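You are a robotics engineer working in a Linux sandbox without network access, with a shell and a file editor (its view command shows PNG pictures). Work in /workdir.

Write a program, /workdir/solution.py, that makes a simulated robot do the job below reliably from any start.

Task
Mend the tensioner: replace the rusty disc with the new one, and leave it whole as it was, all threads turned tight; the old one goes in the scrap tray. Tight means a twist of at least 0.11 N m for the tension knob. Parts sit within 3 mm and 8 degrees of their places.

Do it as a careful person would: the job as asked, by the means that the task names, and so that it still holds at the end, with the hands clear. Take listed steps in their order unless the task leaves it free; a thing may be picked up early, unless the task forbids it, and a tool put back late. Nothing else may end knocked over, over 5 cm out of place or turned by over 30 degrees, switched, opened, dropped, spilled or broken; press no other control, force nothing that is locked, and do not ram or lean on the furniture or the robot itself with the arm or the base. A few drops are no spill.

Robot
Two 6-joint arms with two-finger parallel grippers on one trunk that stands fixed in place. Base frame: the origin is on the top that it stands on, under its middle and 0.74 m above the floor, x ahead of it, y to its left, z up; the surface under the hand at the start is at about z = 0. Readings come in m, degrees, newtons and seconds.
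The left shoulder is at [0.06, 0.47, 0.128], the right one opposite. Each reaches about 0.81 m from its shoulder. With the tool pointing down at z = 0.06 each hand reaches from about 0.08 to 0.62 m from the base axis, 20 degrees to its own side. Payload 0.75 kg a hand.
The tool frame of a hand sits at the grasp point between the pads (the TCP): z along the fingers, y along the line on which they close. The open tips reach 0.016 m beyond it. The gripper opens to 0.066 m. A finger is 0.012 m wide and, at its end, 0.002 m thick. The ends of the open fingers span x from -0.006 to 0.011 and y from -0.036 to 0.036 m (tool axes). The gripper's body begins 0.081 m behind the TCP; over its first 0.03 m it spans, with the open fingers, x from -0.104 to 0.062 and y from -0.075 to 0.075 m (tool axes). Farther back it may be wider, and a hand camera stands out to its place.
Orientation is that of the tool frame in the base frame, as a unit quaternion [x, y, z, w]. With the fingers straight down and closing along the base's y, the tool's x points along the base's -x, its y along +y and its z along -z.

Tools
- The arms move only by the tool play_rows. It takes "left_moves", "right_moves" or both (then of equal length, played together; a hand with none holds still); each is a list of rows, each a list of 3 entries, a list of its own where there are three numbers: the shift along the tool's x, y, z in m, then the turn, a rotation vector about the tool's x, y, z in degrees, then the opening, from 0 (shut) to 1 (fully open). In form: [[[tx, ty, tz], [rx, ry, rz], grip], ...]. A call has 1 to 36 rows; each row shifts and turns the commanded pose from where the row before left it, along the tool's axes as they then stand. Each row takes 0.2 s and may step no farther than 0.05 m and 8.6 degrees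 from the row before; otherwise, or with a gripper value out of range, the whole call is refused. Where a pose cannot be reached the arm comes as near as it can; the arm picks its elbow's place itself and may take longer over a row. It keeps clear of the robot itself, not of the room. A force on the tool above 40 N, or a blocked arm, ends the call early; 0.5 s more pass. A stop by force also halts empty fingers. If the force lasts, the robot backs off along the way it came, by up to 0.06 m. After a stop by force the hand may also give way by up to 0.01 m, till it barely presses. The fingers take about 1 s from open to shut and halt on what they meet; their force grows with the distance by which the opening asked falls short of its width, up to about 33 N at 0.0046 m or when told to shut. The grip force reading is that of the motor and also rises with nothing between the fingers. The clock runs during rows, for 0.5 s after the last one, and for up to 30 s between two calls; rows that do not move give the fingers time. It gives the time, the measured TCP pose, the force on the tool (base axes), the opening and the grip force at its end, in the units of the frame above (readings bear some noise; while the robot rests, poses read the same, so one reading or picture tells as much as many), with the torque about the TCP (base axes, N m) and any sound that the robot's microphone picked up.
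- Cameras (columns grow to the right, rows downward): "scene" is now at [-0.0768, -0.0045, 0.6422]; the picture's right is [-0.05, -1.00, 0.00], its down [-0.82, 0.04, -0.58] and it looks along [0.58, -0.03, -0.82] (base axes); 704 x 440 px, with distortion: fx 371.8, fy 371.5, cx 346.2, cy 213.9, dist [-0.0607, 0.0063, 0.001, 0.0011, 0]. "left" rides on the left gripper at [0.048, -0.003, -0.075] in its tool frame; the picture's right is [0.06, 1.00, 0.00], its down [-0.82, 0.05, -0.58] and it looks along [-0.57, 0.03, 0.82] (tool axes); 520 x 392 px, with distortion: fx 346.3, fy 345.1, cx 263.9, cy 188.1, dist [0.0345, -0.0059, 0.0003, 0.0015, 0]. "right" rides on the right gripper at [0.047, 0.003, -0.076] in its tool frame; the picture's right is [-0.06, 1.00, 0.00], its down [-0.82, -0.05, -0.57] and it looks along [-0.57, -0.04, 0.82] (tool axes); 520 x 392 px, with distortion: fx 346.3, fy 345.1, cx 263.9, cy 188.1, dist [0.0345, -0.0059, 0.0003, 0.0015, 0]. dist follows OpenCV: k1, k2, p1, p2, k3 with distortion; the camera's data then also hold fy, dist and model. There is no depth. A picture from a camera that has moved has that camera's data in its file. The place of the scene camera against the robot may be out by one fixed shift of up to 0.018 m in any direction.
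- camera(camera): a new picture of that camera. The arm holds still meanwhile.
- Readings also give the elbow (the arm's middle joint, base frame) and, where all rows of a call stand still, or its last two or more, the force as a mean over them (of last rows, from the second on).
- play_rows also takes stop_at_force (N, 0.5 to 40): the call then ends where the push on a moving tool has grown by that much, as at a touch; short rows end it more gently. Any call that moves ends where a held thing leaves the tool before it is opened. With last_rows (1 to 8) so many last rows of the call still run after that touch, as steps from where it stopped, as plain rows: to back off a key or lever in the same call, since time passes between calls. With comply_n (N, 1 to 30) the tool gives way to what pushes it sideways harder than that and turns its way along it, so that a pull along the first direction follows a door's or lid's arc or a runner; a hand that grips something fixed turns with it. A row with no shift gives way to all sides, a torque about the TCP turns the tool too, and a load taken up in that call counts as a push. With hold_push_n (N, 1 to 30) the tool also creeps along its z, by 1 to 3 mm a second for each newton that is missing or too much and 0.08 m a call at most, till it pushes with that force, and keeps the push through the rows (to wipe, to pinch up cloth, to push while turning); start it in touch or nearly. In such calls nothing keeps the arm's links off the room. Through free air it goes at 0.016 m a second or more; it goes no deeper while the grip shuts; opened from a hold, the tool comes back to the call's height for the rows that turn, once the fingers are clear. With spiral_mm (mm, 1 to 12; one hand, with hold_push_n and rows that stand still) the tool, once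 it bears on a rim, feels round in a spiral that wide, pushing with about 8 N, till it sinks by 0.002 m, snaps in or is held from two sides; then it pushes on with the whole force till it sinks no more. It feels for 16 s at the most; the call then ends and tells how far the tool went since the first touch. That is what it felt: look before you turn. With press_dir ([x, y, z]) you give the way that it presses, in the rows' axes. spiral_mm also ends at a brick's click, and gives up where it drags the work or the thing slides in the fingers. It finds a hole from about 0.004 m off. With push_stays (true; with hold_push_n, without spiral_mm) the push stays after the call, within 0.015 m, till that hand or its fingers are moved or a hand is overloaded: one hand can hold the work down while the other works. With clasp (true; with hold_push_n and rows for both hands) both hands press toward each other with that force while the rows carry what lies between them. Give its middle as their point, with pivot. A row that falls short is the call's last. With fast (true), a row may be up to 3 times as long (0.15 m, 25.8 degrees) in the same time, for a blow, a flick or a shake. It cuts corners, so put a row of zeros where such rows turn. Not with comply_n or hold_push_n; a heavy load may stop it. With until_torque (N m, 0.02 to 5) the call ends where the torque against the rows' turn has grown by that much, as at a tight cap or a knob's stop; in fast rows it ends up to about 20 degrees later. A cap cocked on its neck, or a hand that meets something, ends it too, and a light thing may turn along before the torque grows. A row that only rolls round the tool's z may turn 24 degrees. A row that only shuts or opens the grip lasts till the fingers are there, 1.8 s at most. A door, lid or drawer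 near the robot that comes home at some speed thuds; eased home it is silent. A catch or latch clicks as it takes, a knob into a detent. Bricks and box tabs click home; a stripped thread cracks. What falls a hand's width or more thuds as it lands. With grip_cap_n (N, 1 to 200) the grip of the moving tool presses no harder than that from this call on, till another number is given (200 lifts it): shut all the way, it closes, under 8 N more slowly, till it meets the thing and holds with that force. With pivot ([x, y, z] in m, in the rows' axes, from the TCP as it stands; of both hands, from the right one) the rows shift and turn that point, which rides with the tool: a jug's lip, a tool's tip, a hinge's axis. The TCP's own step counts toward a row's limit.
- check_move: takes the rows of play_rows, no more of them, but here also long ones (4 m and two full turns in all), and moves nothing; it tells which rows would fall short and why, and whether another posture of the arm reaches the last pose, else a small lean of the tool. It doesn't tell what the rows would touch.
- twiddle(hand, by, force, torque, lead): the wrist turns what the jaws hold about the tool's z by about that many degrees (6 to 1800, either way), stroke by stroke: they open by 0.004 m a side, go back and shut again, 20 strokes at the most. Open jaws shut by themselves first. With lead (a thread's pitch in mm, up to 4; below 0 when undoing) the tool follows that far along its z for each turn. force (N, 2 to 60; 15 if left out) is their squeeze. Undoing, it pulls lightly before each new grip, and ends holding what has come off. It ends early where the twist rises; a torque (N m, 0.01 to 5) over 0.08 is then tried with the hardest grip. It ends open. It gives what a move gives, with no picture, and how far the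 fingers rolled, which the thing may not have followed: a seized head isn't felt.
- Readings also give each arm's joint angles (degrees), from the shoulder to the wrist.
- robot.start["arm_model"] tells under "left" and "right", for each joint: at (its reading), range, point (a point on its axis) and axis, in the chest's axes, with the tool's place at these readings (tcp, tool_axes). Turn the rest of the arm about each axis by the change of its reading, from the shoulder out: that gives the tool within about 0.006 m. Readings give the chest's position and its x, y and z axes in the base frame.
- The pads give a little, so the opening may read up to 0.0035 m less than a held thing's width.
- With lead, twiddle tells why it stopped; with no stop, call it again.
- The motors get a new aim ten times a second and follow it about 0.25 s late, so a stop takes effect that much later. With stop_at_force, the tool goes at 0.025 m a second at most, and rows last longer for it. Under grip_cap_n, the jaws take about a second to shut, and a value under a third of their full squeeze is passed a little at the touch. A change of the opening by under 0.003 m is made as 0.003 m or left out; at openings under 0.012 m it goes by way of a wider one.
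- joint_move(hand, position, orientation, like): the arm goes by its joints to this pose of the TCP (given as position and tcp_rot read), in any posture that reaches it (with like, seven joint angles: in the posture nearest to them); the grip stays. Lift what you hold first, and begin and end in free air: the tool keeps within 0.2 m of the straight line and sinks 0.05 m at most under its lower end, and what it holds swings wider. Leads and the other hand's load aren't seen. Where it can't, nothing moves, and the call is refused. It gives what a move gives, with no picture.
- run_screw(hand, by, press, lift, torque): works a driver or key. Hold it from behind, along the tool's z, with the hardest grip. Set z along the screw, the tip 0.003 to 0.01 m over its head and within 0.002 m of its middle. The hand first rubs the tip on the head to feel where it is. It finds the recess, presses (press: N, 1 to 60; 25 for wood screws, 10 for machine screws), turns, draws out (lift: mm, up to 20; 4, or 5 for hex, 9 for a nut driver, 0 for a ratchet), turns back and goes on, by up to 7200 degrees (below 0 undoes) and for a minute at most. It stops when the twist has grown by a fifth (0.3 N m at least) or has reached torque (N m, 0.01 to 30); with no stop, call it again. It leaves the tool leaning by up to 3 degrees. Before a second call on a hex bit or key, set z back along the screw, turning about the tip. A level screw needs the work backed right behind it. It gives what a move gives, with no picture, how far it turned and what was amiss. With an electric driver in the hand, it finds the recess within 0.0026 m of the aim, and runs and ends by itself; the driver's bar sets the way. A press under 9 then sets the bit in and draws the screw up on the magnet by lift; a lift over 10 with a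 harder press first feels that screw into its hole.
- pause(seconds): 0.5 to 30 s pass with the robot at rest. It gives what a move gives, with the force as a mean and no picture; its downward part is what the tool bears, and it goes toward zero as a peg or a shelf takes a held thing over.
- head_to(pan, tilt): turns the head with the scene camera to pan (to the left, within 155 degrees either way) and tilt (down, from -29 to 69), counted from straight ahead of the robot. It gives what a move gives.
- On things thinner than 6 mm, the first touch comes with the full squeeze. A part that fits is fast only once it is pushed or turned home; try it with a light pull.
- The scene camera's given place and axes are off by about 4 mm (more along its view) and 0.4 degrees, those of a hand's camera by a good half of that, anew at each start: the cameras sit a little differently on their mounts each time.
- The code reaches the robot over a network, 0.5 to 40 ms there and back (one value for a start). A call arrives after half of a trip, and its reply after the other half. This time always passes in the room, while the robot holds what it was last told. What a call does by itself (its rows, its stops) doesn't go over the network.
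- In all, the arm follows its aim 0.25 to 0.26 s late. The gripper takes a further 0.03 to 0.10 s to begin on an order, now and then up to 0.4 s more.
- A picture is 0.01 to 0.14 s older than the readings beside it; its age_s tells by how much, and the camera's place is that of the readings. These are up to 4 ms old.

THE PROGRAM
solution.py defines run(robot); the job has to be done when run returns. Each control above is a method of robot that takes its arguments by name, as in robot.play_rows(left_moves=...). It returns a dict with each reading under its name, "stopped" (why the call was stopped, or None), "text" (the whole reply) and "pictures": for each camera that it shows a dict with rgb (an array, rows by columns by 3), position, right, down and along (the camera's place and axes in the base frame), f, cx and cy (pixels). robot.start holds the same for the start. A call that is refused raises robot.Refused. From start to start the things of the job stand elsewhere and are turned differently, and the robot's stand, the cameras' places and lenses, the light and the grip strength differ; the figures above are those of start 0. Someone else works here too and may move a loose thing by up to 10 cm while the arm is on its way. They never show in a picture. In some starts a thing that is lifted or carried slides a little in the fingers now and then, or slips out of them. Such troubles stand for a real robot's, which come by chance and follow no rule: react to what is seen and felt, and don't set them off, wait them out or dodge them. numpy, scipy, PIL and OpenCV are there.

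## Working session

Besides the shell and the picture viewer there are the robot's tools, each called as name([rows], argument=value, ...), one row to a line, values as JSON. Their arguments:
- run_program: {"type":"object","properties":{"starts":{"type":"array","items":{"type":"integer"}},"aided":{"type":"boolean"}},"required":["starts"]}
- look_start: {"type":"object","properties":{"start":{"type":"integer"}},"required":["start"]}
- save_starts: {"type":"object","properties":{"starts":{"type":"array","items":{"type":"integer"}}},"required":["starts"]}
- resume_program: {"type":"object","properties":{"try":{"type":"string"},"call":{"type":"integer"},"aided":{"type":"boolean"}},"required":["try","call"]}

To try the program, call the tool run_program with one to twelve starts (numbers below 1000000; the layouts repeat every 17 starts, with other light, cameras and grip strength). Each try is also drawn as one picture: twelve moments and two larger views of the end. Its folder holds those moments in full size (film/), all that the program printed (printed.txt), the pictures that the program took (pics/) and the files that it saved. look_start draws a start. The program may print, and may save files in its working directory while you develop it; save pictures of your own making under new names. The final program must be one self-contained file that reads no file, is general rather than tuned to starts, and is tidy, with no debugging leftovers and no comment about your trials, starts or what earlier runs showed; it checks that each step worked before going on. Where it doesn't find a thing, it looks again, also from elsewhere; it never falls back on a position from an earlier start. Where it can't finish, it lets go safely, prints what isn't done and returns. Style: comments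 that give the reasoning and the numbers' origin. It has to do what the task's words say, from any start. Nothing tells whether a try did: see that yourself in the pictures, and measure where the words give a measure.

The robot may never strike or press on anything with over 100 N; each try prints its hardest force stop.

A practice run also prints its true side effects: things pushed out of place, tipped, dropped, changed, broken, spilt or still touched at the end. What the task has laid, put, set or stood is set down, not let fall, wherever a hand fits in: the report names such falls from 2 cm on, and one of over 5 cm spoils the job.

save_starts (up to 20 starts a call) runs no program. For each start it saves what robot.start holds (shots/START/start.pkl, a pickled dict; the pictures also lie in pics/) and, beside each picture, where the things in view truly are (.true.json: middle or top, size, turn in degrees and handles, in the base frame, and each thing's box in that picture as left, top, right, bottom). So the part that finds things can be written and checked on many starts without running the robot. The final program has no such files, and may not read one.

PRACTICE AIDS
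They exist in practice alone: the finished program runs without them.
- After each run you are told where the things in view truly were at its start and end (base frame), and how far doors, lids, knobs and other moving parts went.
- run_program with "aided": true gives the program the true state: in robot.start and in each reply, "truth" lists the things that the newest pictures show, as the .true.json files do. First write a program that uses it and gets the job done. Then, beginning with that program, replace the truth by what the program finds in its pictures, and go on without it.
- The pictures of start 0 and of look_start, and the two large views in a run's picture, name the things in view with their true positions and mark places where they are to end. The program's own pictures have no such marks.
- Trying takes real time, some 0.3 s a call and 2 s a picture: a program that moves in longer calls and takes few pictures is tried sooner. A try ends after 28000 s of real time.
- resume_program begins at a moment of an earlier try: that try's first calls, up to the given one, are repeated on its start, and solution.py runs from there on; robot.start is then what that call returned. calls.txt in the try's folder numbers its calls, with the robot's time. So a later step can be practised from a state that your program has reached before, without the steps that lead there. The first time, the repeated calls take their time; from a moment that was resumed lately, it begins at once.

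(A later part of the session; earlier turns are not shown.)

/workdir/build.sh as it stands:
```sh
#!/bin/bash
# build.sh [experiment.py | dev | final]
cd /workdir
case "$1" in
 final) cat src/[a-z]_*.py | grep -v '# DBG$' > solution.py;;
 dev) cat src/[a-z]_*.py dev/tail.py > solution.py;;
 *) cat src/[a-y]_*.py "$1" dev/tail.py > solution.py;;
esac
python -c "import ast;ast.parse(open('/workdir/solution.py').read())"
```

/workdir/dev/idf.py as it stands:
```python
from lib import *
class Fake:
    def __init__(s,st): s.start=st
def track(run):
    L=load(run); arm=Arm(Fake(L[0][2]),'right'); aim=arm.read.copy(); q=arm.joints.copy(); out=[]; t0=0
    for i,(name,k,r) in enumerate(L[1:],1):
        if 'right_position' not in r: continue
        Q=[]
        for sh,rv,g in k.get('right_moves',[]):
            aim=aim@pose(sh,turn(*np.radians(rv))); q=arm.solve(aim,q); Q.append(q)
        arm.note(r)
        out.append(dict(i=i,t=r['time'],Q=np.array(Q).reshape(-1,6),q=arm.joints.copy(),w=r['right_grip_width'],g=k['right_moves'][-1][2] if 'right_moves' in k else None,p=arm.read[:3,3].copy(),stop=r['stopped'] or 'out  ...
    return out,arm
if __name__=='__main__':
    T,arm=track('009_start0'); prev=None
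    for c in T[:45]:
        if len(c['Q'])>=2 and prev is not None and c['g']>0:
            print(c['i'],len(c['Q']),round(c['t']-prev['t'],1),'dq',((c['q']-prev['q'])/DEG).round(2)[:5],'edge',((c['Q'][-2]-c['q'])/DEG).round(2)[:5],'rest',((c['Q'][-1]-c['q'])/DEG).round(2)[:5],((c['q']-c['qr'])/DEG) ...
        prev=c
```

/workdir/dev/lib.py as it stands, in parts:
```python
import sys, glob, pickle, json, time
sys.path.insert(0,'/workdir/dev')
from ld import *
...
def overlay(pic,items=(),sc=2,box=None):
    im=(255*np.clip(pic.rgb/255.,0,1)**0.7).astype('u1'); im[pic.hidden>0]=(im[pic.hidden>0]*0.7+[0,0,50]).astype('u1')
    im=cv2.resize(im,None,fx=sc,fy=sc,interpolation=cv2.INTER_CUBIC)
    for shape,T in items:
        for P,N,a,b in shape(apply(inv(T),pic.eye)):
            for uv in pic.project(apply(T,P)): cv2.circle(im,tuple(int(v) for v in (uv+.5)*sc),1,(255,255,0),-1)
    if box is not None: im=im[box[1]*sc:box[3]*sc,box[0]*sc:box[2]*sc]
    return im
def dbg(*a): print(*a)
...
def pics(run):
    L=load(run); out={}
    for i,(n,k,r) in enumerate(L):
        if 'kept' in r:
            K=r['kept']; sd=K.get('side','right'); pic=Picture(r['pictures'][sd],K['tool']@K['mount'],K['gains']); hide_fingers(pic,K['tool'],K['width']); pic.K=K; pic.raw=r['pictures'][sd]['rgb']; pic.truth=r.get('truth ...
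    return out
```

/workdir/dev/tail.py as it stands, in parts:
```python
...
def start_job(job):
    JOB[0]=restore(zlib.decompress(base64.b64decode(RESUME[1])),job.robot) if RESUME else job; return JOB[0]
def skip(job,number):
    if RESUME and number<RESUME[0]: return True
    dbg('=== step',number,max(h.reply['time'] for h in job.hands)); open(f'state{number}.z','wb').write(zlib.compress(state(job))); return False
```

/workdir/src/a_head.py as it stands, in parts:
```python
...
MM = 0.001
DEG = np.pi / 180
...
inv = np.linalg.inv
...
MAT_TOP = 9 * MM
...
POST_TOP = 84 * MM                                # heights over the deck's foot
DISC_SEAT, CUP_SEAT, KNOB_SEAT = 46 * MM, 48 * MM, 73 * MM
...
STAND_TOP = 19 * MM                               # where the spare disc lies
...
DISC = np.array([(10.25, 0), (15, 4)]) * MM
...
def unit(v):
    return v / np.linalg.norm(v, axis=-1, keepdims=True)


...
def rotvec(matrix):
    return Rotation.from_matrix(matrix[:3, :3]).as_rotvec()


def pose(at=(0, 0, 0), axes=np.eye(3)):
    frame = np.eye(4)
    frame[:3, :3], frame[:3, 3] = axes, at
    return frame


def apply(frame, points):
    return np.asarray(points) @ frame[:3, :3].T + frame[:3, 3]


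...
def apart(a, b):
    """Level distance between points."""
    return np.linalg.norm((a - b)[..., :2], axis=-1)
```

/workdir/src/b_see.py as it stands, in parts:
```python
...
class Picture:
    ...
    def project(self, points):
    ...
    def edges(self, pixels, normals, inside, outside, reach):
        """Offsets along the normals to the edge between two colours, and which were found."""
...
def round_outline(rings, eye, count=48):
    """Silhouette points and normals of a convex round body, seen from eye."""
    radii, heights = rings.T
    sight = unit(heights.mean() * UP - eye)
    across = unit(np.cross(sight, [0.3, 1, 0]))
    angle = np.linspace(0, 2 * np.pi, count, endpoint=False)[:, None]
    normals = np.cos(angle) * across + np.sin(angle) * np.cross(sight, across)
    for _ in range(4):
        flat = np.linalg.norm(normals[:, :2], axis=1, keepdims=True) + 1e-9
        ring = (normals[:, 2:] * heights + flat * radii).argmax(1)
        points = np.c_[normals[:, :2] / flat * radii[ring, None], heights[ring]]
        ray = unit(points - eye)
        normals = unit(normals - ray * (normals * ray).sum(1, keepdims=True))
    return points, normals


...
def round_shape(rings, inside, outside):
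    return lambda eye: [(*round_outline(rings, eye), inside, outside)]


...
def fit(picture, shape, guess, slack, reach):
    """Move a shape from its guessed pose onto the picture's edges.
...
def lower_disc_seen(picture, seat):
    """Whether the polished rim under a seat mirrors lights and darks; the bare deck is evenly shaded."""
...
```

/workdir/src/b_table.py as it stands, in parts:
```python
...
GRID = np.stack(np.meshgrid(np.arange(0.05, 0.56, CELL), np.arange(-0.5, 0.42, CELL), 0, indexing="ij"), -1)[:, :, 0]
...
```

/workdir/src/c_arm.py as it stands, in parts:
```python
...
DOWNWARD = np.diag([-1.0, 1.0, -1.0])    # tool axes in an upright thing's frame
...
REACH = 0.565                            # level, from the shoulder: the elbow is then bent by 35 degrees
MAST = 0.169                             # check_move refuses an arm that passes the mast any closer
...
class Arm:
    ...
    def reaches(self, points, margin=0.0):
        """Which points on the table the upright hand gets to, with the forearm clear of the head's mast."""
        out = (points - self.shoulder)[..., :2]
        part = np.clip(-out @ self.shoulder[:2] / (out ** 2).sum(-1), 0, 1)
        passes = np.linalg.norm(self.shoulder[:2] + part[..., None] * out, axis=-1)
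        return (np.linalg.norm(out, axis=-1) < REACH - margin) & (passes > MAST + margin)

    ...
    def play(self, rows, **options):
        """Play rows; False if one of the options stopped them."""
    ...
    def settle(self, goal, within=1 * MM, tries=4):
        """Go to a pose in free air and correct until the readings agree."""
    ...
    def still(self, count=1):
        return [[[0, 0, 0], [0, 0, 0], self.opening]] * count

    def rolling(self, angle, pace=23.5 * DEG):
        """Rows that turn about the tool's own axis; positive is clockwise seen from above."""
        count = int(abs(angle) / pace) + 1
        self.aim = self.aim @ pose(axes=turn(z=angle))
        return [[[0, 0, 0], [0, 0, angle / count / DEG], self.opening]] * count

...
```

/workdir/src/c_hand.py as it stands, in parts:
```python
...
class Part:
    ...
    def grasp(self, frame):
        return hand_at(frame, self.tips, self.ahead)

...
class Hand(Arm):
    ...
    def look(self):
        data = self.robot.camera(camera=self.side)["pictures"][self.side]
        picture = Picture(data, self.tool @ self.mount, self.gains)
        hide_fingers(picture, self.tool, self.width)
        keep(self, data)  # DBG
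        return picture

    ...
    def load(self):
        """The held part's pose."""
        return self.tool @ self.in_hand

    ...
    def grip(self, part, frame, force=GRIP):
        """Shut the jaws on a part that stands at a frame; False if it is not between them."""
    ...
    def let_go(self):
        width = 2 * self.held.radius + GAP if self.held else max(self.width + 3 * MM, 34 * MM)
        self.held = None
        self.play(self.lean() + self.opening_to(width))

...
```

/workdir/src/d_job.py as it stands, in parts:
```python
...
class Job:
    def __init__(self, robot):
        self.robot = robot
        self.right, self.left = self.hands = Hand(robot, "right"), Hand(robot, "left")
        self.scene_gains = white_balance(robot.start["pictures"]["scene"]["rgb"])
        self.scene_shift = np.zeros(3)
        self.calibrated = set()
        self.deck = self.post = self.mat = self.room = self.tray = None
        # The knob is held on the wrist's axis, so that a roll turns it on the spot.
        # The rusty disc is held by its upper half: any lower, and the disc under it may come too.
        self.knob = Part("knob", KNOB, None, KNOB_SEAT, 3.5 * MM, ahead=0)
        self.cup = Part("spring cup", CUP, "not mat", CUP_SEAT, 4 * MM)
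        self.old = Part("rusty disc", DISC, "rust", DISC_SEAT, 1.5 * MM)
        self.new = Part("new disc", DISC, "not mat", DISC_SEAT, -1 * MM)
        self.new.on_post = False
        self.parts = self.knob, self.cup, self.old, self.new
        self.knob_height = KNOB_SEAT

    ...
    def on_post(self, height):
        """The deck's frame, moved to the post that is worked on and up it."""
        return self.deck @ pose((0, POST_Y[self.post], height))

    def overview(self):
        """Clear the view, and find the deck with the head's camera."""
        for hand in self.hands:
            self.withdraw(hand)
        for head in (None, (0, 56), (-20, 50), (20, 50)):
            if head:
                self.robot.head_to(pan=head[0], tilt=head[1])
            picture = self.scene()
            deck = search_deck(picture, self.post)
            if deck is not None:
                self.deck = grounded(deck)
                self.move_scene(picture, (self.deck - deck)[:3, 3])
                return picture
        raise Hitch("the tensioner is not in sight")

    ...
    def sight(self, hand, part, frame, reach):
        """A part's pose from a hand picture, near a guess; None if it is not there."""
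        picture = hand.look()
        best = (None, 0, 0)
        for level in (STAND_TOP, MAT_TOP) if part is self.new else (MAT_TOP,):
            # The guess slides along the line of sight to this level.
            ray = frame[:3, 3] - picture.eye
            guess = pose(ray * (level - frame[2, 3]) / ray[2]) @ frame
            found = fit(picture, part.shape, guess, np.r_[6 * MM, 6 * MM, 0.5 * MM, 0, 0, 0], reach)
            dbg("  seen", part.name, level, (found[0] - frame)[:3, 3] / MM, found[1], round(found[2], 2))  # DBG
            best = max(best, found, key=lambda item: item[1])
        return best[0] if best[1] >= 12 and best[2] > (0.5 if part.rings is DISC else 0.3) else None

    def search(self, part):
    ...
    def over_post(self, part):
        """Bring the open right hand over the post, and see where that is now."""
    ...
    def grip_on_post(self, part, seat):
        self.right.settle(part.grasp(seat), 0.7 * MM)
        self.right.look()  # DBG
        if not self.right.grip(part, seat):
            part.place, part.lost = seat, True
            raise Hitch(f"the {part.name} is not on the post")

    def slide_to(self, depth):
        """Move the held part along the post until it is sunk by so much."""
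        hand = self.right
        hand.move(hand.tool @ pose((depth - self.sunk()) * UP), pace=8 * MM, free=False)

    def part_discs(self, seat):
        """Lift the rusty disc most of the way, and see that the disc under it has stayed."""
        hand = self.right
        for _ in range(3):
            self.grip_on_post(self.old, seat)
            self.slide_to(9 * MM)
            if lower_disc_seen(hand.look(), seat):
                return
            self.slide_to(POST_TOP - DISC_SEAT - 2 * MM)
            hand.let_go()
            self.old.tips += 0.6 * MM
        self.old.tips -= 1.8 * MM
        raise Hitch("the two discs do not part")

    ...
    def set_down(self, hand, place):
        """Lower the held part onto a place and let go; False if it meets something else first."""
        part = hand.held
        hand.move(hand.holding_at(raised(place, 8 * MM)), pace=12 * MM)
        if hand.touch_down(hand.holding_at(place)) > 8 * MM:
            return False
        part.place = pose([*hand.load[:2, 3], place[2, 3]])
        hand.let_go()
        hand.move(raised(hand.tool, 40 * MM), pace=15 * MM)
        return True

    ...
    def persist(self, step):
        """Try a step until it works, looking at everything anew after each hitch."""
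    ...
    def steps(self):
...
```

```bash
cd /workdir && cat > /tmp/v4.py <<'E'
import sys; sys.path.insert(0,'/workdir/dev')
from lib import *
P=pics('014_start5')
for i in (106,108):
    p=P[i]; pl=p.K['places']['rusty disc']; sh=round_shape(DISC,'rust','not rust')
    for sz in (0.5,2,5):
        f,g,s=fit(p,sh,pose([*pl[:2,3],MAT_TOP]),np.r_[6*MM,6*MM,sz*MM,0,0,0],12); print(i,sz,f[:3,3]/MM,g,s)
    pts,nr,a,b=sh(apply(inv(f),p.eye))[0]; px=p.project(apply(f,pts)); ac=unit((nr@f[:3,:3].T@p.frame[:3,:3])[:,:2])
    m,fo=p.edges(px,ac,a,b,2); print(np.round(m,1),fo.astype(int))
    c=px.mean(0).astype(int)
    cv2.imwrite(f'/tmp/a{i}.png',overlay(p,[(sh,f)],6,(c[0]-60,max(c[1]-60,0),c[0]+60,max(c[1]-60,0)+120))[...,::-1])
cv2.imwrite('/tmp/a.png',np.hstack([cv2.imread(f'/tmp/a{i}.png') for i in (106,108)]))
E
python /tmp/v4.py
```

```text
106 0.5 [325.784  -13.1646   9.766 ] 36 0.75
106 2 [325.7098 -12.4565  12.8155] 48 1.0
106 5 [325.6994 -12.3589  13.1562] 48 1.0
[ 0.2 -0.  -0.1  0.2  0.   0.   0.   0.1  0.   0.1  0.  -0.  -0.1 -0.  -0.  -0.  -0.1  0.1 -0.  -0.1  0.1 -0.  -0.   0.1  0.2  0.   0.1  0.1  0.6 -0.3 -0.  -0.2  0.   0.3  0.  -0.3 -0.   0.   0.3
 -0.1 -0.2  0.1 -0.  -0.1  0.  -0.   0.1  0.1] [1 1 1 1 1 1 1 1 1 1 1 1 1 1 1 1 1 1 1 1 1 1 1 1 1 1 1 1 1 1 1 1 1 1 1 1 1 1 1 1 1 1 1 1 1 1 1 1]
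108 0.5 [325.3392 -13.3415  10.0936] 24 0.5
108 2 [325.2936 -12.6857  12.5624] 48 1.0
108 5 [325.2897 -12.6401  12.685 ] 48 1.0
[ 0.3  0.  -0.   0.1  0.1  0.   0.1  0.1  0.1  0.   0.  -0.1 -0.  -0.  -0.2 -0.1  0.1 -0.1 -0.1 -0.   0.2 -0.  -0.   0.1  0.1  0.2  0.1  0.   0.  -0.3 -0.2 -0.1  0.7  0.2  0.9 -0.1 -0.2 -0.1  0.1
 -0.1 -0.  -0.2 -0.   0.  -0.2 -0.1  0.1  0.1] [1 1 1 1 1 1 1 1 1 1 1 1 1 1 1 1 1 1 1 1 1 1 1 1 1 1 1 1 1 1 1 1 1 1 1 1 1 1 1 1 1 1 1 1 1 1 1 1]
```

View /tmp/a.png

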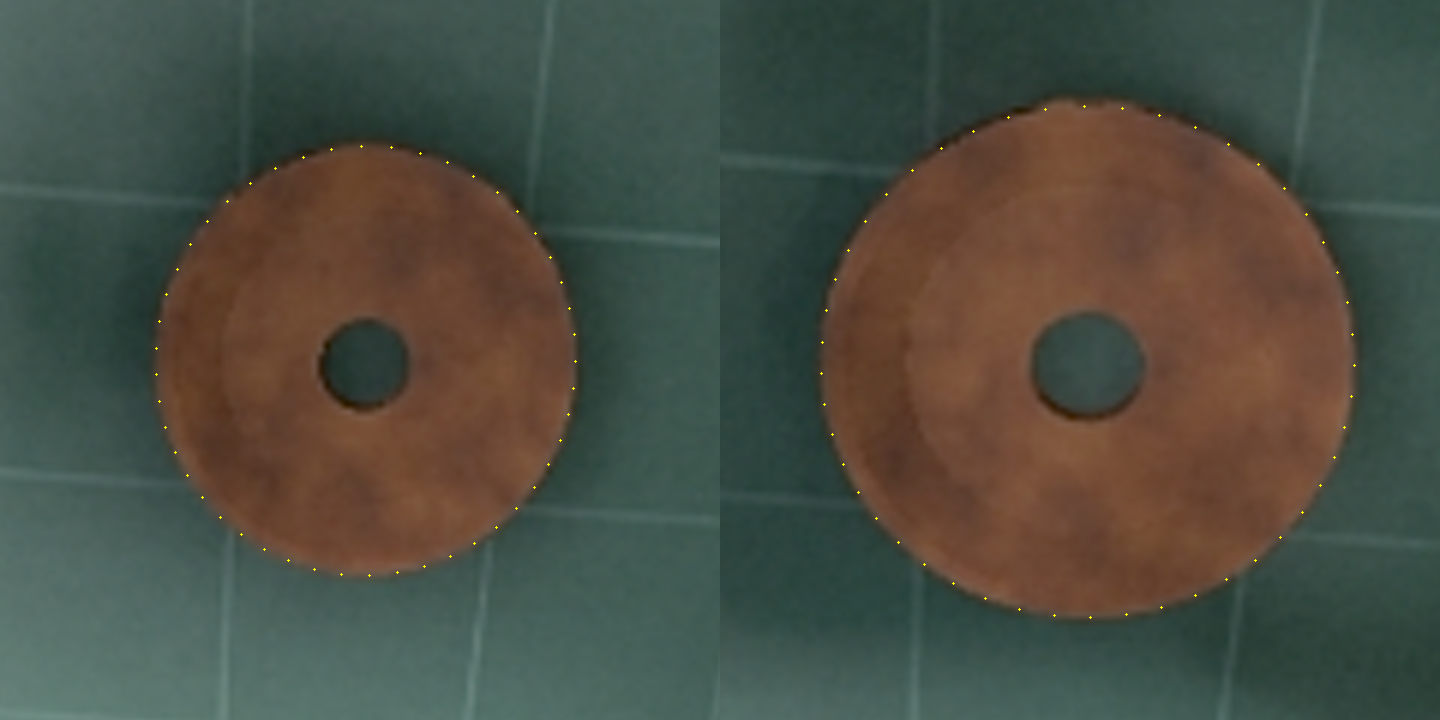

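```bash
cd /workdir && ls runs; cat > /tmp/v5.py <<'E'
import sys; sys.path.insert(0,'/workdir/dev')
from lib import *
import os
for run in sorted(os.listdir('/workdir/runs')):
    if not run.startswith(('013','014')): continue
    try: P=pics(run)
    except Exception as e: continue
    txt=open(f'/workdir/runs/{run}/dbg.txt').read().split('\n')
    for l in txt:
        if 'lower disc' in l:
            i=int(l.split()[0]); p=P[i]; T=p.K['tool']
            f,g,s=fit(p,round_shape(DISC,'rust','not rust'),T@p.K['in_hand'],np.r_[2*MM,2*MM,4*MM,0,0,0],10)
            print(run,i,l.split()[-1][:5],'believed',(p.K['in_hand'][:3,3]/MM).round(1),'seen',((inv(T)@f)[:3,3]/MM).round(1),g,'tilt vs deck',(rotvec(inv(p.K['deck']@pose(axes=DOWNWARD))@T)/DEG).round(1))
L=load('014_start2')
for i in (90,91): print(L[i][2]['text'][:900])
E
python /tmp/v5.py 2>&1 | cut -c1-200 | grep -v "^left\|^chest\|^head"
```

```text
002_start1
004_start1
005_start1
006_start1
007_start1
008_start13
008_start20
008_start5
008_start7
009_start0
009_start1
009_start13
010_start0
010_start2
010_start7
011_start1
011_start13
011_start4
011_start6
012_start0
012_start1
012_start13
012_start14
012_start4
012_start5
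012_start6
012_start7
013_start1
014_start1
014_start13
014_start14
014_start2
014_start4
014_start5
014_start6
014_start7
014_start1 95 0.029 believed [ 3.4  0.  17.6] seen [ 3.8 -0.  17.1] 33 tilt vs deck [-0.3 -0.3  0. ]
014_start1 103 0.354 believed [ 3.7  0.  17.5] seen [ 3.7  0.1 17.1] 36 tilt vs deck [-0.3 -0.1 -0.2]
014_start13 96 0.407 believed [ 3.8  0.  16.9] seen [ 3.1 -0.1 16.6] 35 tilt vs deck [0.1 0.  0.2]
014_start14 93 0.389 believed [ 4.2  0.  16.8] seen [ 3.9 -0.1 16.1] 35 tilt vs deck [ 0.1 -0.2 -0. ]
014_start2 113 0.395 believed [ 2.5  0.  16.2] seen [ 3.2 -0.  15.4] 34 tilt vs deck [0.3 0.2 0.2]
014_start4 92 0.400 believed [ 2.6  0.  17. ] seen [ 3.2 -0.  16.3] 33 tilt vs deck [ 0.1  0.4 -0.1]
014_start5 89 0.474 believed [ 3.9  0.  16.5] seen [ 3.8 -0.  16.7] 37 tilt vs deck [ 0.2 -0.1 -0. ]
014_start6 93 0.013 believed [ 3.4  0.  16.9] seen [ 3.9 -0.1 16.4] 35 tilt vs deck [-0.  -0.1  0. ]
014_start6 103 0.375 believed [ 2.6  0.  16.9] seen [ 2.8 -0.  16.4] 37 tilt vs deck [ 0.2 -0.1  0. ]
014_start7 110 0.383 believed [ 2.7  0.  16.2] seen [ 3.3  0.1 15.5] 33 tilt vs deck [-0.2  0.1 -0. ]
time: 142.4
right_position: [0.2711, -0.12, 0.0723]
right_tcp_rot: [0.021, 0.999, -0.018, 0.021]
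right_contact_force: [0.1, 0.7, 0.5]
right_mean force: [0.83, 1.08, 0.12]
right_ft_torque: [-0.15, 0.04, -0.03]
right_grip_width: 0.0296
right_finger_force: 18.6
right_joint angles: [60.4, 15.9, 0.0, 99.4, -3.4, 65.3, 64.1]
right_elbow: [0.1289, -0.349, 0.4]
right joints allow a turn about the tool's z of: [110.0, -240.0]
time: 144.1
right_position: [0.2715, -0.1201, 0.099]
right_tcp_rot: [0.02, 0.999, -0.018, 0.021]
right_contact_force: [0.2, -0.6, -2.7]
right_ft_torque: [0.1, -0.04, 0.01]
right_grip_width: 0.0112
right_finger_force: 0.0
right_joint angles: [60.4, 14.0, 0.0, 96.7, -3.3, 70.0, 63.8]
right_elbow: [0.1239, -0.3569, 0.4051]
right joints allow a turn about the tool's z of: [110.0, -240.0]
stopped in row 7 (right hand): the held thing left the tool; the commanded p
```

```bash
cd /workdir && cat > dev/x8.py <<'E'
def run(robot):
    job = start_job(Job(robot))
    for number, (_, step) in enumerate(job.steps()[:4]):
        skip(job, number)
        if not job.persist(step): return
    skip(job, 4)
    hand = job.right
    job.over_post(job.old)
    out = []
    for k, tips in enumerate([0.5, 1.5, -0.5, 2.3, 0, 1, 2.8, 0.5, 1.5, -0.5, 2.3, 0, 1, 2.8]):
        job.old.tips = tips * MM
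        seat = job.on_post(DISC_SEAT)
        try:
            hand.settle(job.old.grasp(seat), 0.7 * MM)
            if not hand.grip(job.old, seat):
                out.append(f"{tips}:miss"); hand.let_go(); continue
            job.slide_to(9 * MM)
            pic = hand.look()
            f = fit(pic, job.old.shape, hand.load, np.r_[2*MM, 2*MM, 4*MM, 0, 0, 0], 10)[0]
            d0 = (inv(hand.tool) @ f)[2, 3] / MM
            stay = lower_disc_seen(pic, seat)
            hand.play(hand.rolling(40 * DEG) + hand.rolling(-40 * DEG) + hand.still(12))
            pic = hand.look()
            f = fit(pic, job.old.shape, hand.load, np.r_[2*MM, 2*MM, 4*MM, 0, 0, 0], 10)[0]
            d1 = (inv(hand.tool) @ f)[2, 3] / MM
            out.append(f"{tips}:{d0:.1f}>{d1:.1f}{'' if stay else 'L'}")
            job.slide_to(POST_TOP - DISC_SEAT - 2 * MM)
            hand.let_go()
        except Hitch as e:
            out.append(f"{tips}:{e}"); job.old.lost = False
            hand.let_go()
    print(" ".join(out))
E
./build.sh dev/x8.py
```

```text
(no output)
```

run_program(starts=[0,3,9,10,11,12], aided=true)

```text
start 0: the program ran to its end; ended at 339 s after 219 calls; force stops 0; side effects: none; picture: runs/015_start0/film.png
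truly, at the start (base frame, m): tensioner deck middle [0.315, -0.04, 0.051], turned -90.0 degrees; disc middle [0.315, 0.05, 0.053], turned -90.0 degrees; disc middle [0.315, 0.05, 0.057], turned -90.0 degrees; spring cup middle [0.315, 0.05, 0.062], turned -90.0 degrees; disc middle [0.315, -0.01, 0.053], turned -90.0 degrees; disc middle [0.315, -0.01, 0.057], turned -90.0 degrees; spring cup middle [0.315, -0.01, 0.062], turned -90.0 degrees; tension spring middle [0.315, -0.01, 0.071], turned -90.0 degrees; disc middle [0.315, -0.07, 0.053], turned -90.0 degrees; new disc middle [0.256, -0.211, 0.021], turned 89.0 degrees; spring cup middle [0.315, -0.07, 0.062], turned -90.0 degrees; tension spring middle [0.315, -0.07, 0.071], turned -90.0 degrees; disc middle [0.315, -0.13, 0.053], turned -90.0 degrees; disc middle [0.315, -0.13, 0.057], turned -90.0 degrees; spring cup middle [0.315, -0.13, 0.062], turned -90.0 degrees; tension spring middle [0.315, -0.13, 0.071], turned -90.0 degrees
truly, at the end (base frame, m): tensioner deck middle [0.315, -0.04, 0.051], turned -90.0 degrees; disc middle [0.315, 0.05, 0.053], turned -90.0 degrees; disc middle [0.315, 0.05, 0.057], turned -90.0 degrees; spring cup middle [0.315, 0.05, 0.062], turned -90.0 degrees; disc middle [0.315, -0.01, 0.053], turned -90.0 degrees; disc middle [0.315, -0.01, 0.057], turned -90.0 degrees; spring cup middle [0.315, -0.01, 0.062], turned -90.0 degrees; tension spring middle [0.315, -0.01, 0.071], turned -90.0 degrees; disc middle [0.316, -0.07, 0.053], turned -86.0 degrees; new disc middle [0.256, -0.211, 0.021], turned 89.0 degrees; spring cup middle [0.401, -0.118, 0.015], turned -2.0 degrees; tension spring middle [0.402, -0.118, 0.023], turned -2.0 degrees; disc middle [0.315,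 -0.13, 0.053], turned -90.0 degrees; disc middle [0.315, -0.13, 0.057], turned -90.0 degrees; spring cup middle [0.315, -0.13, 0.062], turned -90.0 degrees; tension spring middle [0.315, -0.13, 0.071], turned -90.0 degrees
0.5:14.7>14.5 1.5:16.8>16.7 -0.5:14.0>14.1 2.3:17.6>18.6 0:14.3>14.3 1:16.4>16.3 2.8:17.6>17.8 0.5:15.3>15.6L 1.5:16.1>16.1 -0.5:14.7>14.7 2.3:17.4>17.5 0:14.9>14.9L 1:15.7>15.8 2.8:17.1>17.2L
calls 220 real 1171

start 3: the program ran to its end; ended at 341 s after 220 calls; force stops 0; side effects: none; picture: runs/015_start3/film.png
truly, at the start (base frame, m): tensioner deck middle [0.315, -0.04, 0.051], turned -90.0 degrees; disc middle [0.315, 0.05, 0.053], turned -90.0 degrees; disc middle [0.315, 0.05, 0.057], turned -90.0 degrees; spring cup middle [0.315, 0.05, 0.062], turned -90.0 degrees; disc middle [0.315, -0.01, 0.053], turned -90.0 degrees; disc middle [0.315, -0.01, 0.057], turned -90.0 degrees; spring cup middle [0.315, -0.01, 0.062], turned -90.0 degrees; tension spring middle [0.315, -0.01, 0.071], turned -90.0 degrees; disc middle [0.315, -0.07, 0.053], turned -90.0 degrees; new disc middle [0.257, -0.28, 0.021], turned 90.0 degrees; spring cup middle [0.315, -0.07, 0.062], turned -90.0 degrees; tension spring middle [0.315, -0.07, 0.071], turned -90.0 degrees; disc middle [0.315, -0.13, 0.053], turned -90.0 degrees; disc middle [0.315, -0.13, 0.057], turned -90.0 degrees; spring cup middle [0.315, -0.13, 0.062], turned -90.0 degrees; tension spring middle [0.315, -0.13, 0.071], turned -90.0 degrees
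truly, at the end (base frame, m): tensioner deck middle [0.315, -0.04, 0.051], turned -90.0 degrees; disc middle [0.315, 0.05, 0.053], turned -90.0 degrees; disc middle [0.315, 0.05, 0.057], turned -90.0 degrees; spring cup middle [0.315, 0.05, 0.062], turned -90.0 degrees; disc middle [0.315, -0.01, 0.053], turned -90.0 degrees; disc middle [0.315, -0.01, 0.057], turned -90.0 degrees; spring cup middle [0.315, -0.01, 0.062], turned -90.0 degrees; tension spring middle [0.315, -0.01, 0.071], turned -90.0 degrees; disc middle [0.315, -0.07, 0.053], turned -85.0 degrees; new disc middle [0.257, -0.28, 0.021], turned 90.0 degrees; spring cup middle [0.248, -0.16, 0.015], turned -90.0 degrees; tension spring middle [0.248, -0.16, 0.023], turned -90.0 degrees; disc middle [0.315, -0.13, 0.053], turned -90.0 degrees; disc middle [0.315, -0.13, 0.057], turned -90.0 degrees; spring cup middle [0.315, -0.13, 0.062], turned -90.0 degrees; tension spring middle [0.315, -0.13, 0.071], turned -90.0 degrees
0.5:15.8>15.8 1.5:16.5>16.4 -0.5:14.0>14.2 2.3:17.3>17.5 0:15.2>15.2 1:15.6>15.6 2.8:17.3>17.3 0.5:15.8>15.8 1.5:17.0>17.0 -0.5:15.2>15.3L 2.3:16.7>16.7 0:15.0>15.1 1:15.6>15.6 2.8:the rusty disc slipped
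calls 221 real 1184

start 9: the program ran to its end; ended at 334 s after 213 calls; force stops 0; side effects: none; picture: runs/015_start9/film.png
truly, at the start (base frame, m): tensioner deck middle [0.265, -0.09, 0.051], turned -90.0 degrees; disc middle [0.265, 0.0, 0.053], turned -90.0 degrees; disc middle [0.265, 0.0, 0.057], turned -90.0 degrees; spring cup middle [0.265, 0.0, 0.062], turned -90.0 degrees; disc middle [0.265, -0.06, 0.053], turned -90.0 degrees; disc middle [0.265, -0.06, 0.057], turned -90.0 degrees; spring cup middle [0.265, -0.06, 0.062], turned -90.0 degrees; disc middle [0.265, -0.12, 0.053], turned -90.0 degrees; new disc middle [0.184, -0.271, 0.021], turned 85.0 degrees; spring cup middle [0.265, -0.12, 0.062], turned -90.0 degrees; disc middle [0.265, -0.18, 0.053], turned -90.0 degrees; disc middle [0.265, -0.18, 0.057], turned -90.0 degrees; spring cup middle [0.265, -0.18, 0.062], turned -90.0 degrees; tension knob middle [0.265, 0.0, 0.09], turned -90.0 degrees; tension knob middle [0.265, -0.06, 0.09], turned -90.0 degrees; tension knob middle [0.265, -0.12, 0.09], turned -90.0 degrees
truly, at the end (base frame, m): tensioner deck middle [0.265, -0.09, 0.051], turned -90.0 degrees; disc middle [0.265, 0.0, 0.053], turned -90.0 degrees; disc middle [0.265, 0.0, 0.057], turned -90.0 degrees; spring cup middle [0.265, 0.0, 0.062], turned -90.0 degrees; disc middle [0.265, -0.06, 0.053], turned -90.0 degrees; disc middle [0.265, -0.06, 0.057], turned -90.0 degrees; spring cup middle [0.265, -0.06, 0.062], turned -90.0 degrees; tension spring middle [0.265, -0.06, 0.071], turned -90.0 degrees; disc middle [0.266, -0.119, 0.053], turned -88.0 degrees; new disc middle [0.184, -0.271, 0.021], turned 85.0 degrees; spring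 cup middle [0.349, -0.105, 0.015], turned -175.0 degrees; tension spring middle [0.349, -0.105, 0.023], turned -176.0 degrees; disc middle [0.265, -0.18, 0.053], turned -90.0 degrees; disc middle [0.265, -0.18, 0.057], turned -90.0 degrees; spring cup middle [0.265, -0.18, 0.062], turned -90.0 degrees; tension spring middle [0.265, -0.18, 0.071], turned -90.0 degrees
0.5:15.0>14.9 1.5:16.2>16.1 -0.5:13.3>13.4 2.3:16.8>16.6 0:14.6>14.7 1:15.2>15.2 2.8:the rusty disc slipped 0.5:14.1>13.9 1.5:16.6>16.5 -0.5:14.0>14.2 2.3:16.9>16.9 0:the rusty disc slipped 1:15.7>15.5 2.8:17.5>17.5
calls 214 real 1192

start 10: the program ran to its end; ended at 332 s after 206 calls; force stops 0; side effects: none; picture: runs/015_start10/film.png
truly, at the start (base frame, m): tensioner deck middle [0.215, -0.04, 0.051], turned -90.0 degrees; disc middle [0.215, 0.05, 0.053], turned -90.0 degrees; disc middle [0.215, 0.05, 0.057], turned -90.0 degrees; spring cup middle [0.215, 0.05, 0.062], turned -90.0 degrees; disc middle [0.215, -0.01, 0.053], turned -90.0 degrees; disc middle [0.215, -0.01, 0.057], turned -90.0 degrees; spring cup middle [0.215, -0.01, 0.062], turned -90.0 degrees; disc middle [0.215, -0.07, 0.053], turned -90.0 degrees; new disc middle [0.165, -0.244, 0.021], turned 89.0 degrees; spring cup middle [0.215, -0.07, 0.062], turned -90.0 degrees; disc middle [0.215, -0.13, 0.053], turned -90.0 degrees; disc middle [0.215, -0.13, 0.057], turned -90.0 degrees; spring cup middle [0.215, -0.13, 0.062], turned -90.0 degrees; tension knob middle [0.215, 0.05, 0.09], turned -90.0 degrees; tension knob middle [0.215, -0.01, 0.09], turned -90.0 degrees; tension knob middle [0.215, -0.07, 0.09], turned -90.0 degrees
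truly, at the end (base frame, m): tensioner deck middle [0.215, -0.04, 0.051], turned -90.0 degrees; disc middle [0.215, 0.05, 0.053], turned -90.0 degrees; disc middle [0.215, 0.05, 0.057], turned -90.0 degrees; spring cup middle [0.215, 0.05, 0.062], turned -90.0 degrees; disc middle [0.215, -0.01, 0.053], turned -90.0 degrees; disc middle [0.215, -0.01, 0.057], turned -90.0 degrees; spring cup middle [0.215, -0.01, 0.062], turned -90.0 degrees; tension spring middle [0.215, -0.01, 0.071], turned -90.0 degrees; disc middle [0.215, -0.07, 0.053], turned -97.0 degrees; new disc middle [0.165, -0.244, 0.021], turned 89.0 degrees; spring cup middle [0.307, -0.08, 0.015], turned -178.0 degrees; tension spring middle [0.307, -0.08, 0.023], turned -178.0 degrees; disc middle [0.215, -0.13, 0.053], turned -90.0 degrees; disc middle [0.215, -0.13, 0.057], turned -90.0 degrees; spring cup middle [0.215, -0.13, 0.062], turned -90.0 degrees; tension spring middle [0.215, -0.13, 0.071], turned -90.0 degrees
0.5:15.2>15.0 1.5:16.1>16.1 -0.5:13.9>13.9 2.3:17.3>17.4 0:15.8>15.8 1:15.9>15.9 2.8:the rusty disc slipped 0.5:16.0>15.8 1.5:16.4>16.3 -0.5:14.5>14.6 2.3:17.5>17.5 0:15.9>15.9 1:16.2>16.2 2.8:miss
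calls 207 real 1047

start 11: the program ran to its end; ended at 354 s after 224 calls; force stops 0; side effects: none; picture: runs/015_start11/film.png
truly, at the start (base frame, m): tensioner deck middle [0.215, -0.04, 0.051], turned -90.0 degrees; disc middle [0.215, 0.05, 0.053], turned -90.0 degrees; disc middle [0.215, 0.05, 0.057], turned -90.0 degrees; spring cup middle [0.215, 0.05, 0.062], turned -90.0 degrees; disc middle [0.215, -0.01, 0.053], turned -90.0 degrees; disc middle [0.215, -0.01, 0.057], turned -90.0 degrees; spring cup middle [0.215, -0.01, 0.062], turned -90.0 degrees; disc middle [0.215, -0.07, 0.053], turned -90.0 degrees; new disc middle [0.161, -0.261, 0.021], turned 90.0 degrees; spring cup middle [0.215, -0.07, 0.062], turned -90.0 degrees; disc middle [0.215, -0.13, 0.053], turned -90.0 degrees; disc middle [0.215, -0.13, 0.057], turned -90.0 degrees; spring cup middle [0.215, -0.13, 0.062], turned -90.0 degrees; tension knob middle [0.215, 0.05, 0.09], turned -90.0 degrees; tension knob middle [0.215, -0.01, 0.09], turned -90.0 degrees; tension knob middle [0.215, -0.07, 0.09], turned -90.0 degrees
truly, at the end (base frame, m): tensioner deck middle [0.215, -0.04, 0.051], turned -90.0 degrees; disc middle [0.215, 0.05, 0.053], turned -90.0 degrees; disc middle [0.215, 0.05, 0.057], turned -90.0 degrees; spring cup middle [0.215, 0.05, 0.062], turned -90.0 degrees; disc middle [0.215, -0.01, 0.053], turned -90.0 degrees; disc middle [0.215, -0.01, 0.057], turned -90.0 degrees; spring cup middle [0.215, -0.01, 0.062], turned -90.0 degrees; tension spring middle [0.215, -0.01, 0.071], turned -90.0 degrees; disc middle [0.215, -0.07, 0.053], turned -86.0 degrees; new disc middle [0.161, -0.261, 0.021], turned 90.0 degrees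; spring cup middle [0.3, -0.108, 0.015], turned -177.0 degrees; tension spring middle [0.301, -0.108, 0.023], turned -177.0 degrees; disc middle [0.215, -0.13, 0.053], turned -90.0 degrees; disc middle [0.215, -0.13, 0.057], turned -90.0 degrees; spring cup middle [0.215, -0.13, 0.062], turned -90.0 degrees; tension spring middle [0.215, -0.13, 0.071], turned -90.0 degrees
0.5:15.4>15.3L 1.5:16.2>16.2 -0.5:14.2>14.4 2.3:16.8>17.0 0:13.3>13.3 1:17.5>17.5 2.8:the rusty disc slipped 0.5:15.9>15.9 1.5:16.7>16.8 -0.5:14.7>14.5 2.3:17.0>17.1 0:15.2>15.2 1:17.6>17.6 2.8:17.7>17.8L
calls 225 real 1273

start 12: the program ran to its end; ended at 335 s after 216 calls; force stops 0; side effects: none; picture: runs/015_start12/film.png
truly, at the start (base frame, m): tensioner deck middle [0.315, -0.04, 0.051], turned -90.0 degrees; disc middle [0.315, 0.05, 0.053], turned -90.0 degrees; disc middle [0.315, 0.05, 0.057], turned -90.0 degrees; spring cup middle [0.315, 0.05, 0.062], turned -90.0 degrees; disc middle [0.315, -0.01, 0.053], turned -90.0 degrees; disc middle [0.315, -0.01, 0.057], turned -90.0 degrees; spring cup middle [0.315, -0.01, 0.062], turned -90.0 degrees; tension spring middle [0.315, -0.01, 0.071], turned -90.0 degrees; disc middle [0.315, -0.07, 0.053], turned -90.0 degrees; new disc middle [0.221, -0.257, 0.021], turned 84.0 degrees; spring cup middle [0.315, -0.07, 0.062], turned -90.0 degrees; tension spring middle [0.315, -0.07, 0.071], turned -90.0 degrees; disc middle [0.315, -0.13, 0.053], turned -90.0 degrees; disc middle [0.315, -0.13, 0.057], turned -90.0 degrees; spring cup middle [0.315, -0.13, 0.062], turned -90.0 degrees; tension spring middle [0.315, -0.13, 0.071], turned -90.0 degrees
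truly, at the end (base frame, m): tensioner deck middle [0.315, -0.04, 0.051], turned -90.0 degrees; disc middle [0.315, 0.05, 0.053], turned -90.0 degrees; disc middle [0.315, 0.05, 0.057], turned -90.0 degrees; spring cup middle [0.315, 0.05, 0.062], turned -90.0 degrees; disc middle [0.315, -0.01, 0.053], turned -90.0 degrees; disc middle [0.315, -0.01, 0.057], turned -90.0 degrees; spring cup middle [0.315, -0.01, 0.062], turned -90.0 degrees; tension spring middle [0.315, -0.01, 0.071], turned -90.0 degrees; disc middle [0.315, -0.07, 0.053], turned -86.0 degrees; new disc middle [0.221, -0.257, 0.021], turned 84.0 degrees; spring cup middle [0.412, -0.04, 0.015], turned -178.0 degrees; tension spring middle [0.412, -0.039, 0.023], turned -178.0 degrees; disc middle [0.315, -0.13, 0.053], turned -90.0 degrees; disc middle [0.315, -0.13, 0.057], turned -90.0 degrees; spring cup middle [0.315, -0.13, 0.062], turned -90.0 degrees; tension spring middle [0.315, -0.13, 0.071], turned -90.0 degrees
0.5:14.7>14.8L 1.5:15.8>15.9 -0.5:13.9>14.1 2.3:the rusty disc slipped 0:14.7>14.7 1:15.5>15.6 2.8:the rusty disc slipped 0.5:16.6>16.6 1.5:16.6>16.5 -0.5:13.8>13.8 2.3:16.9>16.9 0:14.0>13.9 1:15.6>15.7 2.8:the rusty disc slipped
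calls 217 real 1083
```

```bash
cd /workdir && grep -B3 -A1 "left the tool" runs/015_start9/dbg.txt | cut -c1-170; python - <<'E'
import re
p='src/d_job.py'; s=open(p).read()
def rep(a,b,cnt=1):
    global s
    assert s.count(a)>=1,a
    s=s.replace(a,b)
rep('''        # The rusty disc is held by its upper half: any lower, and the disc under it may come too.
''','')
rep('''"rust", DISC_SEAT, 1.5 * MM)''','''"rust", DISC_SEAT, -0.5 * MM)''')
rep('''            self.old.tips += 0.6 * MM
        self.old.tips -= 1.8 * MM
''','')
rep('''        for _ in range(3):
            self.grip_on_post(self.old, seat)''','''        for _ in range(4):
            self.grip_on_post(self.old, seat)''')
rep('''        best = (None, 0, 0)
        for level in (STAND_TOP, MAT_TOP) if part is self.new else (MAT_TOP,):
            # The guess slides along the line of sight to this level.
            ray = frame[:3, 3] - picture.eye
            guess = pose(ray * (level - frame[2, 3]) / ray[2]) @ frame
            found = fit(picture, part.shape, guess, np.r_[6 * MM, 6 * MM, 0.5 * MM, 0, 0, 0], reach)
            dbg("  seen", part.name, level, (found[0] - frame)[:3, 3] / MM, found[1], round(found[2], 2))  # DBG
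            best = max(best, found, key=lambda item: item[1])
        return best[0] if best[1] >= 12 and best[2] > (0.5 if part.rings is DISC else 0.3) else None
''','''        # A disc's sharp rim also tells its height, by its size; the other outlines are too ragged.
        rise, need = (2 * MM, 0.5) if part.rings is DISC else (0.3 * MM, 0.3)
        found, good, share = fit(picture, part.shape, frame, np.r_[6 * MM, 6 * MM, rise, 0, 0, 0], reach)
        dbg("  seen", part.name, found[2, 3] / MM, (found - frame)[:3, 3] / MM, good, round(share, 2))  # DBG
        return found if good >= 12 and share > need else None
''')
rep('''        part.place = pose([*hand.load[:2, 3], place[2, 3]])
''','''        part.place = pose(hand.load[:3, 3])
''')
rep('''        for hand in self.hands:
            free &= hand.reaches(GRID, 8 * MM) if hand in hands else apart(GRID, hand.shoulder) > REACH + 30 * MM
''','''        for hand in self.hands:
            free &= hand.reaches(GRID, 8 * MM) if hand in hands else apart(GRID, hand.shoulder) > REACH + 30 * MM
''')
open(p,'w').write(s)
p='src/c_arm.py'; s=open(p).read()
rep('''(passes > MAST + margin)''','''(passes > MAST + 2 * margin)''')
open(p,'w').write(s)
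E
python /tmp/t1.py | cut -c1-230
```

```text
142        move r 4 [-0.42 -0.73 -0.82] F [-0.6 -0.5 -0.4] 
143        move r 4 [-0.62 -0.33 -0.52] F [0.2 1.1 0.2] 
144   grip rusty disc 230.6 [-0.92  0.37 -0.62] w 0.0285 F [-0.7 -1.9  0. ]
145 !! play_rows 232.4 ['stopped in row 7 (right hand): the held thing left the tool; the commanded pose is now the measured one']
147        move r 7 [ 0.08 -2.23 -2.32] F [0.7 1.9 5.1] 
--
188        move r 4 [-0.72  0.17 -0.82] F [-0.9  0.7 -0.5] 
189        move r 4 [-0.62 -0.03 -0.32] F [0.1 0.2 0.1] 
190   grip rusty disc 299.7 [-0.02  0.57 -0.22] w 0.0285 F [-0.9 -0.6  0.2]
191 !! play_rows 301.6 ['stopped in row 6 (right hand): the held thing left the tool; the commanded pose is now the measured one']
193        move r 6 [ 0.28 -0.13  0.88] F [0.9 1.1 0.4] 
0 deck [ 0.322 -0.048] tilt 0.0 new room 15 yaw 0 | kno [-68 -22] 0 @[ 0.254 -0.1  ] r10 | spr [-68 -72] 0 @[ 0.254 -0.15 ] r11 | rus [-104   18] -88 @[ 0.218 -0.06 ] r13 | tray [0.298 0.201] 0 room 70 | L stretch 0.561 R 0.561 t 
1 deck [ 0.268 -0.095] tilt 0.0 new room 14 yaw 30 | kno [-66   5] 0 @[ 0.202 -0.12 ] r10 | spr [-66 -45] 0 @[ 0.202 -0.17 ] r11 | rus [-66  95] 0 @[ 0.202 -0.03 ] r6 | tray [0.239 0.153] 0 room 68 | L stretch 0.580 R 0.502 t 0.9
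2 deck [ 0.256 -0.081] tilt 0.0 new room 15 yaw 30 | kno [-66  -9] 0 @[ 0.19 -0.12] r10 | spr [-66 -59] 0 @[ 0.19 -0.17] r11 | rus [ 98 111] -88 @[0.354 0.   ] r10 | tray [0.243 0.173] 0 room 75 | L stretch 0.564 R 0.507 t 0.5
3 deck [ 0.319 -0.035] tilt 0.0 new room 64 yaw -1 | kno [-68 -35] -1 @[ 0.25 -0.1 ] r10 | spr [-68 -85] -1 @[ 0.25 -0.15] r11 | rus [-100    5] -89 @[ 0.218 -0.06 ] r11 | tray [0.294 0.149] 87 room 18 | L stretch 0.550 R 0.570 t 
4 deck [ 0.225 -0.029] tilt 0.0 new room 20 yaw 0 | kno [ 85 -31] -88 @[ 0.31 -0.09] r10 | spr [-67 -61] 0 @[ 0.158 -0.12 ] r11 | rus [101  49] 88 @[ 0.326 -0.01 ] r12 | tray [0.202 0.159] 0 room 13 | L stretch 0.511 R 0.542 t 0.6
5 deck [ 0.202 -0.034] tilt 5.5 new room 36 yaw -3 | kno [101 -86] -91 @[ 0.302 -0.15 ] r12 | spr [-95 -96] -63 @[ 0.106 -0.16 ] r10 | rus [105  74] -91 @[0.306 0.01 ] r8 | tray [0.192 0.133] 85 room 6 | L stretch 0.531 R 0.530 t 
6 deck [ 0.271 -0.044] tilt 0.0 new room 13 yaw 30 | kno [-69 -36] 0 @[ 0.202 -0.11 ] r10 | spr [91 14] 88 @[ 0.362 -0.06 ] r11 | rus [-73  64] 0 @[ 0.198 -0.01 ] r6 | tray [0.258 0.235] 0 room 97 | L stretch 0.538 R 0.544 t 0.7
7 deck [ 0.272 -0.096] tilt 8.4 new room 2 yaw 63 | kno [-88  -4] -85 @[ 0.186 -0.13 ] r10 | spr [-84 -54] -85 @[ 0.19 -0.18] r10 | there is no room for the rusty disc | tray [0.261 0.198] 3 room 96 | L stretch 0.591 R 0.514 t 2.0
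8 deck [ 0.32  -0.035] tilt 4.5 new room 68 yaw 0 | kno [102  15] 88 @[ 0.422 -0.05 ] r13 | spr [ 98 -45] 88 @[ 0.418 -0.11 ] r10 | rus [-106    5] -88 @[ 0.214 -0.06 ] r13 | tray [0.308 0.143] 88 room 16 | L stretch 0.567 R 0.565
9 deck [ 0.259 -0.087] tilt 0.0 new room 16 yaw -0 | kno [-69  -3] -0 @[ 0.19 -0.12] r10 | spr [-69 -53] -0 @[ 0.19 -0.17] r11 | rus [-65 117] -0 @[0.194 0.   ] r6 | tray [0.246 0.149] -0 room 57 | L stretch 0.570 R 0.505 t 0.6
10 deck [ 0.222 -0.042] tilt 0.0 new room 31 yaw -0 | kno [-68 -48] -0 @[ 0.154 -0.12 ] r10 | spr [92  2] 88 @[ 0.314 -0.07 ] r11 | rus [96 52] -88 @[ 0.318 -0.02 ] r9 | tray [0.207 0.175] -0 room 38 | L stretch 0.521 R 0.530 t 1.
11 deck [ 0.22  -0.026] tilt 0.0 new room 45 yaw 0 | kno [ 86 -34] 88 @[ 0.306 -0.09 ] r10 | spr [-66 -84] 0 @[ 0.154 -0.14 ] r11 | rus [86 36] 88 @[ 0.306 -0.02 ] r6 | tray [0.194 0.174] 0 room 23 | L stretch 0.508 R 0.542 t 1.2
12 deck [ 0.326 -0.042] tilt 0.0 new room 42 yaw -0 | kno [-68 -28] -0 @[ 0.258 -0.1  ] r10 | spr [-68 -78] -0 @[ 0.258 -0.15 ] r11 | rus [-100   22] -88 @[ 0.226 -0.05 ] r10 | tray [0.305 0.157] -0 room 21 | L stretch 0.559 R 0.5
13 deck [ 0.301 -0.085] tilt 4.1 new room 74 yaw -1 | kno [101   5] 87 @[ 0.402 -0.11 ] r11 | spr [101 -55] 87 @[ 0.402 -0.17 ] r12 | rus [-103   95] 87 @[ 0.198 -0.02 ] r14 | tray [0.293 0.089] 87 room 13 | L stretch 0.599 R 0.52
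14 deck [ 0.208 -0.044] tilt 0.0 new room 27 yaw -0 | kno [ 86 -36] 88 @[ 0.294 -0.11 ] r10 | spr [-78 -66] -0 @[ 0.13 -0.14] r11 | rus [102  54] -88 @[ 0.31 -0.02] r13 | tray [0.19  0.137] 88 room 14 | L stretch 0.520 R 0.524 t 0
15 deck [ 0.26  -0.093] tilt 0.0 new room 11 yaw 60 | kno [-66   3] 0 @[ 0.194 -0.12 ] r10 | spr [-66 -47] 0 @[ 0.194 -0.17 ] r11 | rus [-66 123] 0 @[0.194 0.   ] r6 | tray [0.243 0.185] 0 room 98 | L stretch 0.575 R 0.500 t 0.6
16 deck [ 0.317 -0.074] tilt 0.0 new room 21 yaw 0 | kno [-67   4] 0 @[ 0.25 -0.1 ] r10 | spr [-67 -46] 0 @[ 0.25 -0.15] r11 | rus [-103   44] 88 @[ 0.214 -0.06 ] r12 | tray [0.289 0.156] 0 room 52 | L stretch 0.581 R 0.538 t 0.8
```

```bash
cd /workdir && grep -h -B1 "left the tool" runs/015_*/dbg.txt | grep grip | cut -c1-100; grep -h "grip rusty" runs/015_*/dbg.txt | sed 's/.* w \([0-9.]*\) .*/\1/' | sort | uniq -c; ./build.sh dev
```

```text
144   grip rusty disc 236.6 [0.07 0.41 0.18] w 0.0285 F [0.  0.5 0. ]
152   grip rusty disc 244.7 [ 0.39  0.29 -0.24] w 0.0285 F [-0.3  0.7  0.3]
124   grip rusty disc 199.8 [ 0.04  0.21 -0.65] w 0.0285 F [-1.5 -1.2 -0.9]
147   grip rusty disc 233.8 [-0.36  0.71 -0.45] w 0.0285 F [ 0.8 -0.3  1.3]
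214   grip rusty disc 333.1 [-0.16  0.11 -0.45] w 0.0285 F [-0.6  0.   0.1]
144   grip rusty disc 230.6 [-0.92  0.37 -0.62] w 0.0285 F [-0.7 -1.9  0. ]
190   grip rusty disc 299.7 [-0.02  0.57 -0.22] w 0.0285 F [-0.9 -0.6  0.2]
      1 0.0141
     35 0.0285
      2 0.0289
      1 0.029
     12 0.0294
     14 0.0295
      8 0.0296
      4 0.0297
      7 0.0298
```

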